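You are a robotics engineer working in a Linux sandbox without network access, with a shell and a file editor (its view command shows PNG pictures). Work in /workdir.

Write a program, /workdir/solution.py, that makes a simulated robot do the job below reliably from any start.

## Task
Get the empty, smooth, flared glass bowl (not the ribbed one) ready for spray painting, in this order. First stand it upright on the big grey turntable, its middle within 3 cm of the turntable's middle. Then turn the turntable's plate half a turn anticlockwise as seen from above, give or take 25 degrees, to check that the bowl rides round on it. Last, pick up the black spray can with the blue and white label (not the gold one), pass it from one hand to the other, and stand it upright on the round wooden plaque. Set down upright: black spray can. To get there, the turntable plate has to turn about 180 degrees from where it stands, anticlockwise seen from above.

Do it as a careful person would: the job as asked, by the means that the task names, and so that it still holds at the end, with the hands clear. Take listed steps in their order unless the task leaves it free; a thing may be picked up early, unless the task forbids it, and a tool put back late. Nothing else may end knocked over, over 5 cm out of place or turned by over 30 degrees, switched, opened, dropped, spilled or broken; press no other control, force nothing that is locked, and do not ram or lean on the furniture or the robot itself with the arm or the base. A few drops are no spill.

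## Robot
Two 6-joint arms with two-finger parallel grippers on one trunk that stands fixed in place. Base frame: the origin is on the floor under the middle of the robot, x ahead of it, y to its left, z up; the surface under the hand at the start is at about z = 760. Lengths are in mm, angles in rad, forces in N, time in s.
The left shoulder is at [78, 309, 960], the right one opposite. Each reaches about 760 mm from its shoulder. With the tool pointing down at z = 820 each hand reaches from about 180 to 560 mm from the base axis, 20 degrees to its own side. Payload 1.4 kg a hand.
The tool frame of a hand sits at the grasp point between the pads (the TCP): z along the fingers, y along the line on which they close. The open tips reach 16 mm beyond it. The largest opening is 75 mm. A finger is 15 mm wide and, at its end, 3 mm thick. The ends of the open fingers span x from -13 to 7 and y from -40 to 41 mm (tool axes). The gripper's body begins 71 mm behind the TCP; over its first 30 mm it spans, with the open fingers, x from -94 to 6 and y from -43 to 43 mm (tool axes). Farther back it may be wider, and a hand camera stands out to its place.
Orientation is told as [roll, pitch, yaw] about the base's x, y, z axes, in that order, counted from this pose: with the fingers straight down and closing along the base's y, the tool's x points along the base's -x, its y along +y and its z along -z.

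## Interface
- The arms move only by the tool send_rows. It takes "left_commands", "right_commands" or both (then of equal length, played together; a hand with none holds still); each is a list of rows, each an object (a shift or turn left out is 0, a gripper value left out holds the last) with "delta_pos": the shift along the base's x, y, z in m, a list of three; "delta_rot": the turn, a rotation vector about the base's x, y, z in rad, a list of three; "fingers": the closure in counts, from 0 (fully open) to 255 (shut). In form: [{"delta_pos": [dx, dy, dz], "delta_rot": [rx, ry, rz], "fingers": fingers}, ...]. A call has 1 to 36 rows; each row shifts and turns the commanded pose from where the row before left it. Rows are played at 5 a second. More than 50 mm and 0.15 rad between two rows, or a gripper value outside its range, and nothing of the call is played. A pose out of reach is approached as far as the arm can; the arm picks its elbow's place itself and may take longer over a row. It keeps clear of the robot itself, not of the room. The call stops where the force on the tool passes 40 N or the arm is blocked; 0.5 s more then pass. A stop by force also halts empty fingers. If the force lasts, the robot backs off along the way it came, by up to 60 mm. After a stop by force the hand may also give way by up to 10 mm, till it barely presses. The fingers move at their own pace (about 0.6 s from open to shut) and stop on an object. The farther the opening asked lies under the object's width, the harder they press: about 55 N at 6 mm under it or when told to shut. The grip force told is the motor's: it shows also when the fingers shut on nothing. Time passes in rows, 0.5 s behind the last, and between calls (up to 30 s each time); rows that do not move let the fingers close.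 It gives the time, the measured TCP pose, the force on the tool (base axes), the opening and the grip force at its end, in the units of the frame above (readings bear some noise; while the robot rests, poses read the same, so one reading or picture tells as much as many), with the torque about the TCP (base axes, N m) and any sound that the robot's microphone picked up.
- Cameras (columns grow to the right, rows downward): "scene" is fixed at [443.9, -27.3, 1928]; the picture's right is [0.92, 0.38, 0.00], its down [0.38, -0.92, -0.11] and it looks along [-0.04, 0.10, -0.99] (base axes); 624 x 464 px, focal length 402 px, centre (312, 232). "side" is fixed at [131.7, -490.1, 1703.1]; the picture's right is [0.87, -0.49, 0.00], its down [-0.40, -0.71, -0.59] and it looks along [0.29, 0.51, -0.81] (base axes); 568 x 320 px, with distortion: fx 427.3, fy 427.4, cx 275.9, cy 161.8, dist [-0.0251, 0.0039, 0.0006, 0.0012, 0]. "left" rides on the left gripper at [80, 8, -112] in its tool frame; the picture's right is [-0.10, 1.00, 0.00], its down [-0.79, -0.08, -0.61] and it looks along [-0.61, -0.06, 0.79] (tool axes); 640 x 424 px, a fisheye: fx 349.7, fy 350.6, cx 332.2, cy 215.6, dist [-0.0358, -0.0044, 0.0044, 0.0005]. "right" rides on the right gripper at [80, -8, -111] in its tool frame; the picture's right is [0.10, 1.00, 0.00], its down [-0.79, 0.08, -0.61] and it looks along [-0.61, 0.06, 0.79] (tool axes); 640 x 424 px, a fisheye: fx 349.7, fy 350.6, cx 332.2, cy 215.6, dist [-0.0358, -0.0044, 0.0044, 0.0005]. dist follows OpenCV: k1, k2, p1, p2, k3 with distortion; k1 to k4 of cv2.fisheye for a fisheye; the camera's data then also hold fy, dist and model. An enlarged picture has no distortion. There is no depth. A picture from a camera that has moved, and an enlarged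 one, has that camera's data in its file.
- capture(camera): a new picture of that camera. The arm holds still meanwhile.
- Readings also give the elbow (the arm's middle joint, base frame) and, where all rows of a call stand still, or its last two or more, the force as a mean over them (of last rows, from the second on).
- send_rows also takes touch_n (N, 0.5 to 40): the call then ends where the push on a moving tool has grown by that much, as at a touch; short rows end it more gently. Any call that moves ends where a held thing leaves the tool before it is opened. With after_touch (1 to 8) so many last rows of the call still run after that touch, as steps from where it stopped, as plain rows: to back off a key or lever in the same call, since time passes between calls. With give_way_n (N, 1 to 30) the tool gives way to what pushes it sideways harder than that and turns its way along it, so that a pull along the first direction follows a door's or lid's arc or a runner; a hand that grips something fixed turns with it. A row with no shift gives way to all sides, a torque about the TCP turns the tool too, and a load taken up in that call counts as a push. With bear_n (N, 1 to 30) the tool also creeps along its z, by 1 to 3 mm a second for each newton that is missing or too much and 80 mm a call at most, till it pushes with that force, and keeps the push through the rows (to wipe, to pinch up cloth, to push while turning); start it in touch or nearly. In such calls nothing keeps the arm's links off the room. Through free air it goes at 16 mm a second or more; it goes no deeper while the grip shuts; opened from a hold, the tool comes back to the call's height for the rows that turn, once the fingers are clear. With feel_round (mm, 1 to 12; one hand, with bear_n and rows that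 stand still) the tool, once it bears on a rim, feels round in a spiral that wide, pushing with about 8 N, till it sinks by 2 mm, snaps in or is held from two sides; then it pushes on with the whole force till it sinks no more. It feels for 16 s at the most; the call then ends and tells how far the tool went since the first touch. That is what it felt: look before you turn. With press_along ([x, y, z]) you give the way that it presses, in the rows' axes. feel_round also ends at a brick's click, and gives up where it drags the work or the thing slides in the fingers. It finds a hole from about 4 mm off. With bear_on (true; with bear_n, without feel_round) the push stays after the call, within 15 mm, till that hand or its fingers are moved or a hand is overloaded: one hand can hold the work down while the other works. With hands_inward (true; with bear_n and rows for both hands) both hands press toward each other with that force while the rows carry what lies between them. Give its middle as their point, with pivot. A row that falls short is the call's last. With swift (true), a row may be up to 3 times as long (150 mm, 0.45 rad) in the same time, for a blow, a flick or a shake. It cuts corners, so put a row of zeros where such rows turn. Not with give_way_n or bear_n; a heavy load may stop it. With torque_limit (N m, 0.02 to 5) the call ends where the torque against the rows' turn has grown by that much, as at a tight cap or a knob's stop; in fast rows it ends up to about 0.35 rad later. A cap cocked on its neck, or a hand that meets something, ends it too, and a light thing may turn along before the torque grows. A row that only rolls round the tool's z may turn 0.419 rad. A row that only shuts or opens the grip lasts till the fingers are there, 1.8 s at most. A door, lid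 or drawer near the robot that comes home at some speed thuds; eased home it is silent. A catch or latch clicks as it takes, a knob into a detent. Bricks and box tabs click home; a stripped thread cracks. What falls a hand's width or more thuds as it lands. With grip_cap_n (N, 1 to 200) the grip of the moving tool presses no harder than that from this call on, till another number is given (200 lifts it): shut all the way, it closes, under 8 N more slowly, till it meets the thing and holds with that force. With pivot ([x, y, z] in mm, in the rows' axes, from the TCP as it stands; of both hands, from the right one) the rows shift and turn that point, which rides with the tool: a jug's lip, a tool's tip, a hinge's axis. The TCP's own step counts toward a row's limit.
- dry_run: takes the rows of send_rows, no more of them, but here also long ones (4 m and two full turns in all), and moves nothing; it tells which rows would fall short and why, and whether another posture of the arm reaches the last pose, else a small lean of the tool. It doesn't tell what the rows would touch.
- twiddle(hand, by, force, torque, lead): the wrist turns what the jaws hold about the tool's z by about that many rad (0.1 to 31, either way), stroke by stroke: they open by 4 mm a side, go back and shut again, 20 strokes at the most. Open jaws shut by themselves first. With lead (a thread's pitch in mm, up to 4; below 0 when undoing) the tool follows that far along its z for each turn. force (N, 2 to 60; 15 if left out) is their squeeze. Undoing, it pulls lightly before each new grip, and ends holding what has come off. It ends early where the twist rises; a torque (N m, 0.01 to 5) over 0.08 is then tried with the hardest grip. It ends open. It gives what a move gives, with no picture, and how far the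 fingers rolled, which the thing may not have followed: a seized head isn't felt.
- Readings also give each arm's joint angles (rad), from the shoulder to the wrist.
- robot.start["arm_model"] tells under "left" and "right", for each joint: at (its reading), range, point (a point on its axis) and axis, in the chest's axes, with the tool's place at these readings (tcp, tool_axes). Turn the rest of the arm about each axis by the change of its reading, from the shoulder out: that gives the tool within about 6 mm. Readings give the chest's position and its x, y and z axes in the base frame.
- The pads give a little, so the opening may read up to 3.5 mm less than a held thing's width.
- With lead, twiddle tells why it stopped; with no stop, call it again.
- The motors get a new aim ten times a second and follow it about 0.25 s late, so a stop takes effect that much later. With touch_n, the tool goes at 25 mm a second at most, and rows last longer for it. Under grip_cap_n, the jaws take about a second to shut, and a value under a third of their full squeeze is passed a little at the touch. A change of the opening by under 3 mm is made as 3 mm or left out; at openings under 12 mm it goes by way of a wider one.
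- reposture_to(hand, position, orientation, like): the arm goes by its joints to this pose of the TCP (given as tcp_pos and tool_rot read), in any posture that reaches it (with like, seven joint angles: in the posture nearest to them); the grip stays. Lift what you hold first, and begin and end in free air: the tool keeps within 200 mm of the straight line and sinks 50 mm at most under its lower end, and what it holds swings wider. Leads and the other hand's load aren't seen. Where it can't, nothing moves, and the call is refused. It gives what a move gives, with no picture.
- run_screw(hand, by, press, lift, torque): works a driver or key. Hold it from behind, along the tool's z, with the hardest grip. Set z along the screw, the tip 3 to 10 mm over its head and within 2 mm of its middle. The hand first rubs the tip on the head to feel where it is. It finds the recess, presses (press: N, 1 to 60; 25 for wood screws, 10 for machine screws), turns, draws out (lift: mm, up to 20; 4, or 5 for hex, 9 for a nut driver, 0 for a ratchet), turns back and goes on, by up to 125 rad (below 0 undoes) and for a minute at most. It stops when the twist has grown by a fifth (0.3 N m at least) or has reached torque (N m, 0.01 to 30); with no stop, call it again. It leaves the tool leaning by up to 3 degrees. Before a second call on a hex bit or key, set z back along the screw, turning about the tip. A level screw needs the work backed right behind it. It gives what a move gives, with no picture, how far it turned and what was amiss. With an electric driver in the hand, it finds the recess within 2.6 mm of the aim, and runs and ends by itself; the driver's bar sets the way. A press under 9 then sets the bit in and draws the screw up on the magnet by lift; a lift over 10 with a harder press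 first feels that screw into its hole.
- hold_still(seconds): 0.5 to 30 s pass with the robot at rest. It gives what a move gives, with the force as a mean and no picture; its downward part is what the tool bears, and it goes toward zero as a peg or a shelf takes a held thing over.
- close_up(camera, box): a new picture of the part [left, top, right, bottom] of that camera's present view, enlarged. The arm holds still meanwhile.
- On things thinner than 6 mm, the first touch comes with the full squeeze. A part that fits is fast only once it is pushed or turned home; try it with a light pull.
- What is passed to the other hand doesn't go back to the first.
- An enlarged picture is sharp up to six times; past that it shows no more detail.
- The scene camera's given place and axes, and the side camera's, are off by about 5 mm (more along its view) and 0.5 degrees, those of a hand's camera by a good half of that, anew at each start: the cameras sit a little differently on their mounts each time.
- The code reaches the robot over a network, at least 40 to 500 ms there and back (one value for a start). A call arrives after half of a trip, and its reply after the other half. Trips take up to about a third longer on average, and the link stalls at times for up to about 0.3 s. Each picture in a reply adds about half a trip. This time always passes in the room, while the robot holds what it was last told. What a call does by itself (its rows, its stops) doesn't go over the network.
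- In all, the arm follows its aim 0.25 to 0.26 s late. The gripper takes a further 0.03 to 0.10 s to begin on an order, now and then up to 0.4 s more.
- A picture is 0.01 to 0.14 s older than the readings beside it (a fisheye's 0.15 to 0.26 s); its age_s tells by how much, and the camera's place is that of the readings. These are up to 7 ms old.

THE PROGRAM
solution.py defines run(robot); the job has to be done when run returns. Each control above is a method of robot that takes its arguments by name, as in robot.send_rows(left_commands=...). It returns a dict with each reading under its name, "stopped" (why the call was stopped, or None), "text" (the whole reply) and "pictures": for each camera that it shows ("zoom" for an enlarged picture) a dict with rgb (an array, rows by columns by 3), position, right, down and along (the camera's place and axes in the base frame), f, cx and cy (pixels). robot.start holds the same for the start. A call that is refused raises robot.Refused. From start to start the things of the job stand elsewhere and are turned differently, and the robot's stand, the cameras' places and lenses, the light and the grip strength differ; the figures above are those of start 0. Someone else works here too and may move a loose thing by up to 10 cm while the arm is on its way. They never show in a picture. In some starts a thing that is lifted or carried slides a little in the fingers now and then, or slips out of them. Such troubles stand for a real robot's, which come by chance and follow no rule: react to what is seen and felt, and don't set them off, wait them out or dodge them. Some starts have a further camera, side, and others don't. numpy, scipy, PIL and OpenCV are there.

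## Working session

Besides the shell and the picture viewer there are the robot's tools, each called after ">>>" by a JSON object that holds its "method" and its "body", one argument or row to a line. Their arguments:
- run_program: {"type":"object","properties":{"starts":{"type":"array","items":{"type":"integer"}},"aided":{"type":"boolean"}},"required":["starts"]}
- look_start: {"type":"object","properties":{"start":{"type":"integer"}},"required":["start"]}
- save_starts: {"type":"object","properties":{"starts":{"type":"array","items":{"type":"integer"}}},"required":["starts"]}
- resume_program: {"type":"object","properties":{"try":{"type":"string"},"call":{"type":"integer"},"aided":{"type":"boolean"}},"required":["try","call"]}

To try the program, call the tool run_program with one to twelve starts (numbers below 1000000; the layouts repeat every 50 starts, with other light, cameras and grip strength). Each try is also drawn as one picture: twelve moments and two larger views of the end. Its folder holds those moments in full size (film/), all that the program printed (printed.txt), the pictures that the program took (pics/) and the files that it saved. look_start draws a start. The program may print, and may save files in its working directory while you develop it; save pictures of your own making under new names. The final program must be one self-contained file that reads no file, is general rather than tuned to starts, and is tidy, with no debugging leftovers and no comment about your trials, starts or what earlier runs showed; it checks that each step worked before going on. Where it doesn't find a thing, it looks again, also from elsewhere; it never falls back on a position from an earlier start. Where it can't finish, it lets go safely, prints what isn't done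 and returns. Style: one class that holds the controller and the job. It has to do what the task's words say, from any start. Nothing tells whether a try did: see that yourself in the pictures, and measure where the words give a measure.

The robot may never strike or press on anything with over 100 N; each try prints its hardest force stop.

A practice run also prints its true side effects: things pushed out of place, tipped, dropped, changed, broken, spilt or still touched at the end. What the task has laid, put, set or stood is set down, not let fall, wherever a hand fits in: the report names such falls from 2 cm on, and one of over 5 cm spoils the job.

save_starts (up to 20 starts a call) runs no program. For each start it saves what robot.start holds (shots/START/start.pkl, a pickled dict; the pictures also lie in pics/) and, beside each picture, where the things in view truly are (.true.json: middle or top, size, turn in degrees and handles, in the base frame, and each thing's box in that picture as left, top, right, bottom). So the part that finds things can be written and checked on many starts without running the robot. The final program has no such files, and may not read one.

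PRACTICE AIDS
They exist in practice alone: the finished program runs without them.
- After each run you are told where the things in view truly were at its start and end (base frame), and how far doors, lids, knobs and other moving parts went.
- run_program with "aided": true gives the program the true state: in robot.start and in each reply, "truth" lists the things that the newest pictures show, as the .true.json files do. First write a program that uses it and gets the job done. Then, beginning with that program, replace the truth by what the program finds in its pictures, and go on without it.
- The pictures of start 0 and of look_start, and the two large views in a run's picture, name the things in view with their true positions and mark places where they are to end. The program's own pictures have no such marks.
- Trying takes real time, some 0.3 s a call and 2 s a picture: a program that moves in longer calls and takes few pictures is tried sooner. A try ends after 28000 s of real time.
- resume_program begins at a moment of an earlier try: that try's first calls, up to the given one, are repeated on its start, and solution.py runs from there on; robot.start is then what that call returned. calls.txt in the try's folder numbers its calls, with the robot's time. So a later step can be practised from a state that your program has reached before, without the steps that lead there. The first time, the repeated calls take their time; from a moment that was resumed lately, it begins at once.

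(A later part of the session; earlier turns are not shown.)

```bash
cd /workdir && cat dev/src/30_vision.py dev/src/40_scene.py
```

```text
    # ------------------------------------------------------------------ pictures

    @staticmethod
    def picture(raw, camera=None):
        """A picture with its camera's pose (x to the right, y down, z along the view)."""
        if camera is None:
            camera = np.eye(4)
            camera[:3] = np.array([raw["right"], raw["down"], raw["along"], raw["position"]]).T
            camera[:3, :3] = Rotation.from_matrix(camera[:3, :3]).as_matrix()
        return {**raw, "camera": camera, "eye": camera[:3, 3]}

    @staticmethod
    def project(pic, points):
        x, y, z = np.moveaxis((points - pic["eye"]) @ pic["camera"][:3, :3], -1, 0)
        if pic.get("model") == "fisheye":
            r = np.hypot(x, y) + 1e-9
            angle = np.minimum(np.arctan2(r, z), 1.45)
            k = angle * np.polyval(np.r_[pic["dist"][::-1], 1], angle * angle) / r
        else:
            k = 1 / np.maximum(z, 1.0)
        return vec(pic["cx"] + pic["f"] * k * x, pic["cy"] + pic.get("fy", pic["f"]) * k * y)

    @staticmethod
    def sample(image, pixels, outside=0.0):
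        """An image's values at pixel places."""
        flat = (pixels - 0.5).astype(np.float32).reshape(-1, 2)
        padded = np.resize(flat, (len(flat) // 1024 + 1, 1024, 2))
        values = cv2.remap(image, padded, None, cv2.INTER_LINEAR, borderValue=(outside,) * 4)
        return values.reshape((-1,) + image.shape[2:])[:len(flat)].reshape(pixels.shape[:-1] + image.shape[2:])

    @staticmethod
    def edges(rgb, hidden=None):
        """Thin edges, weak and strong alike, as unit vectors of twice their direction."""
        r, g, b = np.moveaxis(cv2.GaussianBlur(rgb.astype(np.float32), (0, 0), 1.0), -1, 0)
        channels = np.dstack([22 * np.sqrt((r + g + b) / 3 + 8), 1.2 * (r - b), 1.2 * g - 0.6 * (r + b)])
        gx, gy = (cv2.Sobel(channels, cv2.CV_32F, i, 1 - i) / 8 for i in (1, 0))
        c, s = (gx * gx - gy * gy).sum(-1), 2 * (gx * gy).sum(-1)
        energy, angle = np.hypot(c, s) + 1e-6, np.arctan2(s, c) / 2
        v, u = np.indices(energy.shape, dtype=np.float32)
        ahead, behind = (cv2.remap(energy, u + k * np.cos(angle), v + k * np.sin(angle), cv2.INTER_LINEAR,
                                   borderMode=cv2.BORDER_REPLICATE) for k in (1, -1))
        weight = ((energy >= ahead) & (energy > behind)) / (energy + max(1.0, 6 * np.percentile(energy, 40)))
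        if hidden is not None:
            weight[hidden] = 0
        return np.dstack([weight * c, weight * s]).astype(np.float32)

    # An outline has a row for each point: its place, its tangent and a sideways offset in the view.

    @staticmethod
    def ring(radius, height, count, offset=0.0):
        turns = np.arange(count) * 2 * pi / count
        c, s = np.cos(turns), np.sin(turns)
        return vec(radius * c, radius * s, height, -s, c, 0, offset)

    @staticmethod
    def polyline(corners, spacing):
        parts = []
        for a, b in zip(np.array(corners, float), np.array(corners[1:], float)):
            count = int(norm(b - a) / spacing) + 1
            shares = (np.arange(count)[:, None] + 0.5) / count
            parts.append(np.c_[a + shares * (b - a), np.tile(np.r_[unit(b - a), 0], (count, 1))])
        return np.vstack(parts)

    def outline(self, name, T, eye):
        """The edges that a thing at the pose T shows to an eye."""
        eye = carry(inv(T), [eye])[0]

        def facing(ring, least=0.0):
            return ring[(unit(ring[:, :3] * [1, 1, 0]) * unit(eye - ring[:, :3])).sum(-1) > least]

        if name == "plate":
            parts = [self.ring(PLATE_R - 0.5, 0, 110), facing(self.ring(PLATE_R + 1, -9, 110), 0.15)]
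        elif name == "plaque":
            parts = [self.ring(PLAQUE_R - 7, 12, 30), facing(self.ring(PLAQUE_R, 6, 60), -0.35)]
        elif name in ("bowl", "ribbed"):
            size = (BOWL_R, BOWL_H) if name == "bowl" else (RIBBED_R, RIBBED_H)
            parts = [self.ring(*size, 100, offset) for offset in (-1.5, 1.5)]
        else:
            parts = [facing(self.ring(CAN_R, height, 50), 0.08) for height in (2, CAN_LABEL)]
            view = eye - CAN_SHOULDER * UP
            sine = min(CAN_R / norm(view), 0.99)
            ball = self.ring(CAN_R * np.sqrt(1 - sine ** 2), CAN_R * sine, 50)
            ball = self.moved(ball, tool(CAN_SHOULDER * UP, np.arctan2(view[1], view[0]), np.arccos(-unit(view)[2]), 0))
            parts.append(ball[(ball[:, 2] > CAN_SHOULDER) & (ball[:, 2] < CAN_SHOULDER + 26)])
            if norm(eye[:2]) > CAN_R + 2:
                for turn in np.arctan2(eye[1], eye[0]) + np.array([-1, 1]) * np.arccos(CAN_R / norm(eye[:2])):
                    side = CAN_R * vec(np.cos(turn), np.sin(turn), 0)
                    parts.append(self.polyline([side + 5 * UP, side + CAN_SHOULDER * UP], 5))
            top = self.polyline(vec(np.take(HEAD_X, [0, 1, 1, 0, 0]), HEAD_Y * np.r_[-1, -1, 1, 1, -1], CAN_H - 1), 3)
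            near = (np.cross(top[:, 3:6], UP) * (eye - top[:, :3])).sum(-1) > 0
            past = norm(np.cross(unit(top[:, :3] - eye), view), axis=-1) > CAN_R
            parts.append(top[(near | (eye[2] > CAN_H)) & (past | (eye[2] > CAN_SHOULDER))])
        return self.moved(np.vstack(parts), T)

    @staticmethod
    def moved(outline, T):
        return np.c_[carry(T, outline[:, :3]), outline[:, 3:6] @ T[:3, :3].T, outline[:, 6]]

    def drawn(self, pic, outline, pivot, twists):
        """Pixels, normals and pixels per mm of an outline that is moved about a pivot by each twist."""
        T = pose(pivot + twists[:, :3], twists[:, 3:])
        points = carry(T, outline[:, :3] - pivot)
        pixels = self.project(pic, points)
        tangent = self.project(pic, carry(T, outline[:, :3] + outline[:, 3:6] - pivot)) - pixels
        normal = unit(tangent)[..., ::-1] * [1, -1]
        pixels += normal * (outline[:, 6] * pic["f"] / norm(points - pic["eye"], axis=-1))[..., None]
        return pixels, normal, norm(tangent, axis=-1)

    def agreement(self, field, pixels, normal):
        """How well the edges at these pixels run across the normals, and how strong they are."""
        c, s = np.moveaxis(self.sample(field, pixels), -1, 0)
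        nx, ny = np.moveaxis(normal, -1, 0)
        return c * (nx * nx - ny * ny) + 2 * s * nx * ny, np.hypot(c, s)

    def align(self, pic, outline, pivot, spread, seeds=1500):
        """Lays an outline on a picture's edges by a twist about a pivot, of this prior covariance.

        Returns the twist, its information matrix, and for each point whether it found an edge
        (nan where it is out of sight)."""
        root = np.linalg.cholesky(spread)
        spacing = np.median(norm(np.diff(outline[:, :3], axis=0), axis=1))
        open_view = (~pic["hidden"]).astype(np.float32)
        pixels, _, scale = self.drawn(pic, outline, pivot, np.zeros((1, 6)))
        weight = np.minimum(scale[0] * spacing / 12, 1) * (self.sample(open_view, pixels[0]) > 0.9)
        every = max(1, len(outline) // 130)
        z = self.rng.normal(size=(seeds, 6))
        pixels, normal, _ = self.drawn(pic, outline[::every], pivot, z @ root.T)
        broad = self.agreement(10 * cv2.GaussianBlur(pic["edges"], (0, 0), 4), pixels, normal)[0]
        z = np.vstack([z[np.argsort(0.25 * (z * z).sum(1) - every * broad @ weight[::every])[:6]], np.zeros(6)])
        fine = 1.75 * cv2.GaussianBlur(pic["edges"], (0, 0), 0.7)
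        for reach in (6, 5, 4, 4, 3, 3, 2.5, 2, 2, 1.5, 1.5, 1.2, 1.2):
            offsets, step = np.linspace(-2.5 * reach, 2.5 * reach, int(5 * reach) + 3, retstep=True)
            pixels, normal, _ = self.drawn(pic, outline, pivot, z @ root.T)
            across, strength = self.agreement(fine, pixels[:, :, None] + offsets[:, None] * normal[:, :, None],
                                              normal[:, :, None])
            response = 4 * np.maximum(across - 0.75 * strength, 0) * np.exp(-0.5 * (offsets / reach) ** 2) * step
            total = response.sum(-1)
            trust = total / (total + 0.3) * weight / reach ** 2
            slopes = np.stack([((self.drawn(pic, outline, pivot, z @ root.T + 0.01 * column)[0] - pixels)
                                * normal).sum(-1) / 0.01 for column in root.T], -1)
            information = np.einsum("mni,mn,mnj->mij", slopes, trust, slopes)
            pull = np.einsum("mni,mn->mi", slopes, trust * (response @ offsets) / (total + 1e-6)) - z
            z = z + np.linalg.solve(information + np.eye(6), pull[..., None])[..., 0]
        found = np.minimum(total / 0.9, 1)
        best = np.argmax(found @ weight - 0.5 * (z * z).sum(1))
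        shown = self.sample(open_view, pixels[best]) > 0.9
        return z[best] @ root.T, inv(root).T @ information[best] @ inv(root), np.where(shown, found[best], np.nan)

    @staticmethod
    def support(found):
        """The share of an outline's visible points that lie on edges; 0 when too few are visible."""
        shown = ~np.isnan(found)
        return float(found[shown].mean()) if shown.sum() >= max(12, 0.15 * len(found)) else 0.0

    # ------------------------------------------------------------------ the hand cameras

    def fit_mount(self, hand, raw):
        """Finds how a hand's camera sits on its mount from the open fingers in its picture."""
        pic = self.picture(raw, inv(self.reading(hand)) @ self.picture(raw)["camera"])
        pic["edges"], pic["hidden"] = self.edges(raw["rgb"]), np.zeros(raw["rgb"].shape[:2], bool)
        finger = np.array([(-33, 37.5, -24), (-15, 37.5, 1), (-2, 37.5, 15), (6, 40, 15), (6, 45, -10), (6, 61, -48)])
        outline = np.vstack([self.polyline(finger * [1, side, 1], 2.5) for side in (1, -1)])
        twist, _, found = self.align(pic, outline, pic["eye"], np.diag([2.0] * 3 + [0.004] * 3) ** 2, 300)
        self.mount[hand] = nudge(pic["camera"], -twist * (self.support(found) > 0.4))

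    def hand_picture(self, hand):
        """A new picture from a hand's camera, with the hand's own gripper masked."""
        self.pause(hand, 1)
        T = self.where(hand)
        pic = self.picture(self.robot.capture(camera=hand)["pictures"][hand], T @ self.mount[hand])
        g = self.gap(hand) / 2
        finger = np.array([(6, g, 16), (-6, g, 16), (6, g + 3, 16), (6, g + 10, -20), (6, g + 26, -50),
                           (6, g + 26, -70), (6, g, -70), (-50, g, -40), (-97, g, -55), (-97, g + 26, -60)])
        palm = list(itertools.product((8, -97), (-48, 0, 48), (-62, -90)))
        own = np.zeros(pic["rgb"].shape[:2], np.uint8)
        for part in (finger, finger * [1, -1, 1], palm):
            cv2.fillConvexPoly(own, cv2.convexHull(self.project(pic, carry(T, part)).astype(np.int32)), 1)
        grey = pic["rgb"].mean(-1)
        dark = (cv2.dilate(own, np.ones((13, 13))) > 0) & (grey < 1.6 * np.median(grey[own > 0]) + 25)
        lens = norm(np.moveaxis(np.indices(grey.shape), 0, -1) - [pic["cy"], pic["cx"]], axis=-1) > 340
        pic["hidden"] = (cv2.dilate((own | dark).astype(np.uint8), np.ones((7, 7))) > 0) | lens
        pic["edges"] = self.edges(pic["rgb"], pic["hidden"])
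        pic["tool"] = T
        return pic

    def sight(self, hand, focus=None, at_most=60):
        """Corrects a hand's pose, by at most so many mm, from what its camera shows and most from the focus.

        Returns whether the focus, or else everything, was found about where it is thought to be."""
        pic = self.hand_picture(hand)
        T, read = pic["tool"], self.reading(hand)
        carried = [load[0] for load in self.held.values() if load]
        names = [name for name in WORK if name in self.things and (name == focus or name not in carried)]
        parts = {name: self.outline(name, self.things[name], pic["eye"]) for name in names}
        spread = self.error(hand, read, True)[1] + np.diag([3.0] * 3 + [0.008] * 3) ** 2
        twist, information, found = self.align(pic, np.vstack(list(parts.values())), T[:3, 3], 1.5 * spread)
        noise = inv(information + np.diag([0.02] * 3 + [5.0] * 3) ** 2)
        better = nudge(T, -twist)
        if focus:
            pic = self.picture(pic, better @ self.mount[hand])
            loose = inv(inv(noise) + inv(spread)) + np.diag([5.0] * 3 + [0.012] * 3) ** 2
            twist, information, found = self.align(pic, self.outline(focus, self.things[focus], pic["eye"]),
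                                                   better[:3, 3], loose, 300)
            noise = inv(information + inv(noise + np.diag([5.0] * 3 + [0.012] * 3) ** 2))
            better = nudge(better, -twist)
        change = between(T, better)
        if (self.support(found) < (0.43 if focus else 0.3) or norm(change[:3]) > at_most
                or change @ np.linalg.solve(spread + noise, change) > 30):
            return False
        noise += np.diag([0.7 if focus else 2.0] * 3 + [0.005] * 3) ** 2
        self.sightings[hand].append((self.joints(hand, read), between(read, better), noise))
        return True

    def sight_load(self, hand):
        """Measures how the held thing sits in the hand."""
        pic = self.hand_picture(hand)
        T, (name, before) = pic["tool"], self.held[hand]
        axes = np.kron(np.eye(2), T[:3, :3])
        seat = before
        for spread in (PLAY, PLAY / 3):
            twist, _, found = self.align(pic, self.outline(name, T @ seat, pic["eye"]), T[:3, 3],
                                         axes @ np.diag(spread) ** 2 @ axes.T)
            seat = inv(T) @ nudge(T, twist) @ seat
        if self.support(found) > 0.3:
            idle_turn = wrap(heading_of(T @ before) - heading_of(T @ seat)) if name == "bowl" else 0
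            self.held[hand] = (name, seat @ spin(idle_turn))

    def look_at(self, hand, places, unlike=None):
        """Takes a hand to a roomy pose from which its camera has a good view of these places."""
        joints = self.rng.uniform([-1.6, -0.5, 0.8, -0.5, -1.0, -1.7], [1.6, 1.1, 2.6, 1.4, 1.0, 1.7], (8000, 6))
        T = self.chain(hand, joints)[0]
        camera = T @ self.mount[hand]
        x, y, z = np.moveaxis(carry(inv(camera), places), -1, 0)
        shown = (z > 120) & (np.abs(x) < 0.7 * z) & (y < -0.08 * z) & (y > -0.5 * z)
        sights = unit(places - camera[:, None, :3, 3])
        worth = shown * np.clip(-sights[..., 2], 0, 0.75) * np.minimum(400 / norm(vec(x, y, z), axis=-1), 1.2)
        for middle, radius in zip(*self.arm_balls(OTHER[hand])):
            ahead = np.maximum(((places - middle) * sights).sum(-1, keepdims=True), 0)
            worth *= np.where(norm(places - ahead * sights - middle, axis=-1) > radius + 15, 1, 0.7)
        worth = worth.sum(-1)
        if unlike is not None:
            worth *= np.minimum(norm(joints - self.joints(hand, unlike), axis=1) / 1.2, 1)
        best = np.argsort(-worth)[:400]
        best = best[(self.room(hand, T[best]) > 50) & (worth[best] > 0)]
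        if not len(best):
            raise Setback(f"the {hand} hand finds no place to look from")
        self.travel(hand, T[best[0]], want=45)

    def calibrate(self, hand):
        """Lets a hand look over the table from two postures, to learn its joints' offsets."""
        marks = np.array([self.things[name][:3, 3] for name in WORK if name in self.things])
        for unlike in (False, True):
            self.look_at(hand, marks, self.where(hand) if unlike else None)
            self.sight(hand)

    # ------------------------------------------------------------------ the scene camera

    def scene_picture(self, raw=None, without_can=False):
        """A picture of the scene camera, whole or enlarged, with the robot and perhaps the can masked."""
        pic = self.picture(raw or self.robot.capture(camera="scene")["pictures"]["scene"])
        robot = np.zeros(pic["rgb"].shape[:2], np.uint8)
        corners = self.slab + SLAB_HALF * np.array(list(itertools.product((-1, 1), repeat=3)))
        cv2.fillConvexPoly(robot, cv2.convexHull(self.project(pic, corners).astype(np.int32)), 1)
        balls = [(vec(0, 0, np.arange(880, 1500, 30)), np.full(21, 35))]
        balls += [self.balls(hand, self.where(hand), self.gap(hand)) for hand in SIDE]
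        if without_can and "can" in self.things:
            holders = [hand for hand, load in self.held.items() if load and load[0] == "can"]
            can = self.load_pose(holders[0]) if holders else self.things["can"]
            balls.append((carry(can, vec(0, 0, np.arange(0, 201, 20))), np.full(11, CAN_R - 5)))
        for middles, radii in balls:
            sizes = (radii + 10) * pic["f"] / np.maximum((middles - pic["eye"]) @ pic["along"], 100)
            for (u, v), size in zip(self.project(pic, middles), sizes):
                cv2.circle(robot, (int(u), int(v)), int(size), 1, -1)
        pic["hidden"] = robot > 0
        pic["edges"] = self.edges(pic["rgb"], pic["hidden"])
        return pic

    def close_up(self, middle, radius, without_can=False):
        """An enlarged scene picture of a ball of space, or None where that is out of view."""
        whole = self.picture(self.robot.start["pictures"]["scene"])
        centre, size = self.project(whole, middle), whole["rgb"].shape[1::-1]
        half = max(radius * whole["f"] / ((middle - whole["eye"]) @ whole["along"]), 36)
        low, high = np.maximum(centre - half, 0), np.minimum(centre + half, size)
        if (high - low).min() < 20:
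            return None
        box = [int(value) for value in (*low, *high)]
        return self.scene_picture(self.robot.close_up(camera="scene", box=box)["pictures"]["zoom"], without_can)

    def ring_places(self, pic, name):
        """The likeliest places of a round thing in a whole scene picture, the best first."""
        radius, height, foot = {"plate": (PLATE_R, PLATE_TOP, PLATE_TOP), "plaque": (PLAQUE_R - 1, TABLE + 4, TABLE),
                                "bowl": (BOWL_R, TABLE + BOWL_H, TABLE),
                                "ribbed": (RIBBED_R, TABLE + RIBBED_H, TABLE)}[name]
        grid = vec(*np.meshgrid(np.arange(-20, 1100, 2.0), np.arange(-850, 850, 2.0)), height)
        pixels = self.project(pic, grid)
        rgb = self.sample(pic["rgb"], pixels)
        shown = self.sample((~pic["hidden"]).astype(np.float32), pixels) > 0.9
        field = self.edges(rgb, cv2.dilate((~shown).astype(np.uint8), np.ones((5, 5))) > 0)
        dx, dy = np.meshgrid(*[np.arange(-140, 141, 2.0)] * 2)
        r, turn = np.hypot(dx, dy), np.arctan2(dy, dx)

        def mean(image, kernel):
            return cv2.filter2D(image.astype(np.float32), -1, kernel.astype(np.float32), borderType=cv2.BORDER_CONSTANT)

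        band = np.exp(-0.5 * ((r - radius) / 3) ** 2) / (pi * radius)
        score = mean(field[..., 0], band * np.cos(2 * turn)) + mean(field[..., 1], band * np.sin(2 * turn))
        score /= np.maximum(mean(shown, band / band.sum()), 0.6)
        inner = (r < 0.8 * radius) / (r < 0.8 * radius).sum()
        seen = np.maximum(mean(shown, inner), 0.2)
        colour = rgb.astype(np.float32)
        tint = (colour[..., 0] - colour[..., 2]) / (colour.mean(-1) + 10)
        tint -= np.median(tint[shown & (grid[..., 0] > 450)])
        dark = colour.mean(-1) < 0.5 * np.median(colour.mean(-1)[shown & (grid[..., 0] > 450)])
        if name == "plaque":
            score *= np.clip(mean(tint * shown, inner) / seen / 0.1, 0, 1)
        elif name == "ribbed":
            score *= np.clip(0.5 + 5 * mean(dark * shown, inner) / seen, 0, 1)
        else:
            score *= np.clip(1 - 4 * mean((dark | (tint > 0.15)) * shown, inner) / seen, 0, 1)
        return [(value, pose([*grid[i, j, :2], foot])) for value, i, j in self.peaks(score, 21, 3)]

    @staticmethod
    def peaks(score, width, count):
        places = np.argwhere((score == maximum_filter(score, width)) & (score > 0))
        return sorted(((float(score[tuple(place)]), *place) for place in places), reverse=True)[:count]

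    def can_looks(self, pic, T):
        """How much a picture looks like the black can at each of the poses T: a black top on a light label."""
        if "black" not in pic:
            colour = cv2.GaussianBlur(pic["rgb"].astype(np.float32), (0, 0), 0.8)
            grey = colour.mean(-1) / np.percentile(colour.mean(-1)[~pic["hidden"]], 70)
            warm = (colour[..., 0] - colour[..., 2]) / (colour.mean(-1) + 20)
            warm -= np.median(warm[(grey > 0.9) & ~pic["hidden"]])
            black = np.clip((0.68 - grey) / 0.15, 0, 1) * np.clip((0.3 - np.abs(warm)) / 0.1, 0, 1)
            pic["black"] = np.where(pic["hidden"], 0.4, black).astype(np.float32)
        view = unit(pic["eye"] - T[..., :3, 3] - CAN_SHOULDER * T[..., :3, 2])
        slant = (view * T[..., :3, 2]).sum(-1, keepdims=True)
        side = unit(np.cross(T[..., :3, 2], view))
        upward, front = np.cross(view, side), np.cross(side, T[..., :3, 2])
        turns = np.linspace(-1, 1, 7)[:, None]

        def blackness(height, radius, first, second, span):
            points = (T[..., :3, 3] + height * T[..., :3, 2])[..., None, :] + radius * (
                np.cos(span * turns) * first[..., None, :] + np.sin(span * turns) * side[..., None, :])
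            return self.sample(pic["black"], self.project(pic, points + second[..., None, :]), 0.4).mean(-1)

        top = (blackness(CAN_SHOULDER + 4, 26, upward, 0 * view, 1.5) + blackness(CAN_H - 8, 11, upward, 0 * view, 2.7)
               + blackness(CAN_SHOULDER + 8, 28, front, 0 * view, 1.2)) / 3
        around = (blackness(CAN_SHOULDER, 44, side, 0 * view, 0) + blackness(CAN_SHOULDER, 44, -side, 0 * view, 0)
                  + blackness(CAN_H, 42, upward, 0 * view, 1.5) + blackness(110, CAN_R, front, 0 * view, 1.0)
                  + blackness(30, CAN_R + 4 * np.abs(slant[..., None, :]), front, 0 * view, 1.0)) / 5
        return top - around

    def can_places(self, pic):
        """The likeliest places of the upright can in a whole scene picture, the best first."""
        grid = pose(vec(*np.meshgrid(np.arange(180, 950, 6.0), np.arange(-650, 650, 6.0)), TABLE))
        return [(value, grid[i, j]) for value, i, j in self.peaks(self.can_looks(pic, grid), 13, 6)]
```

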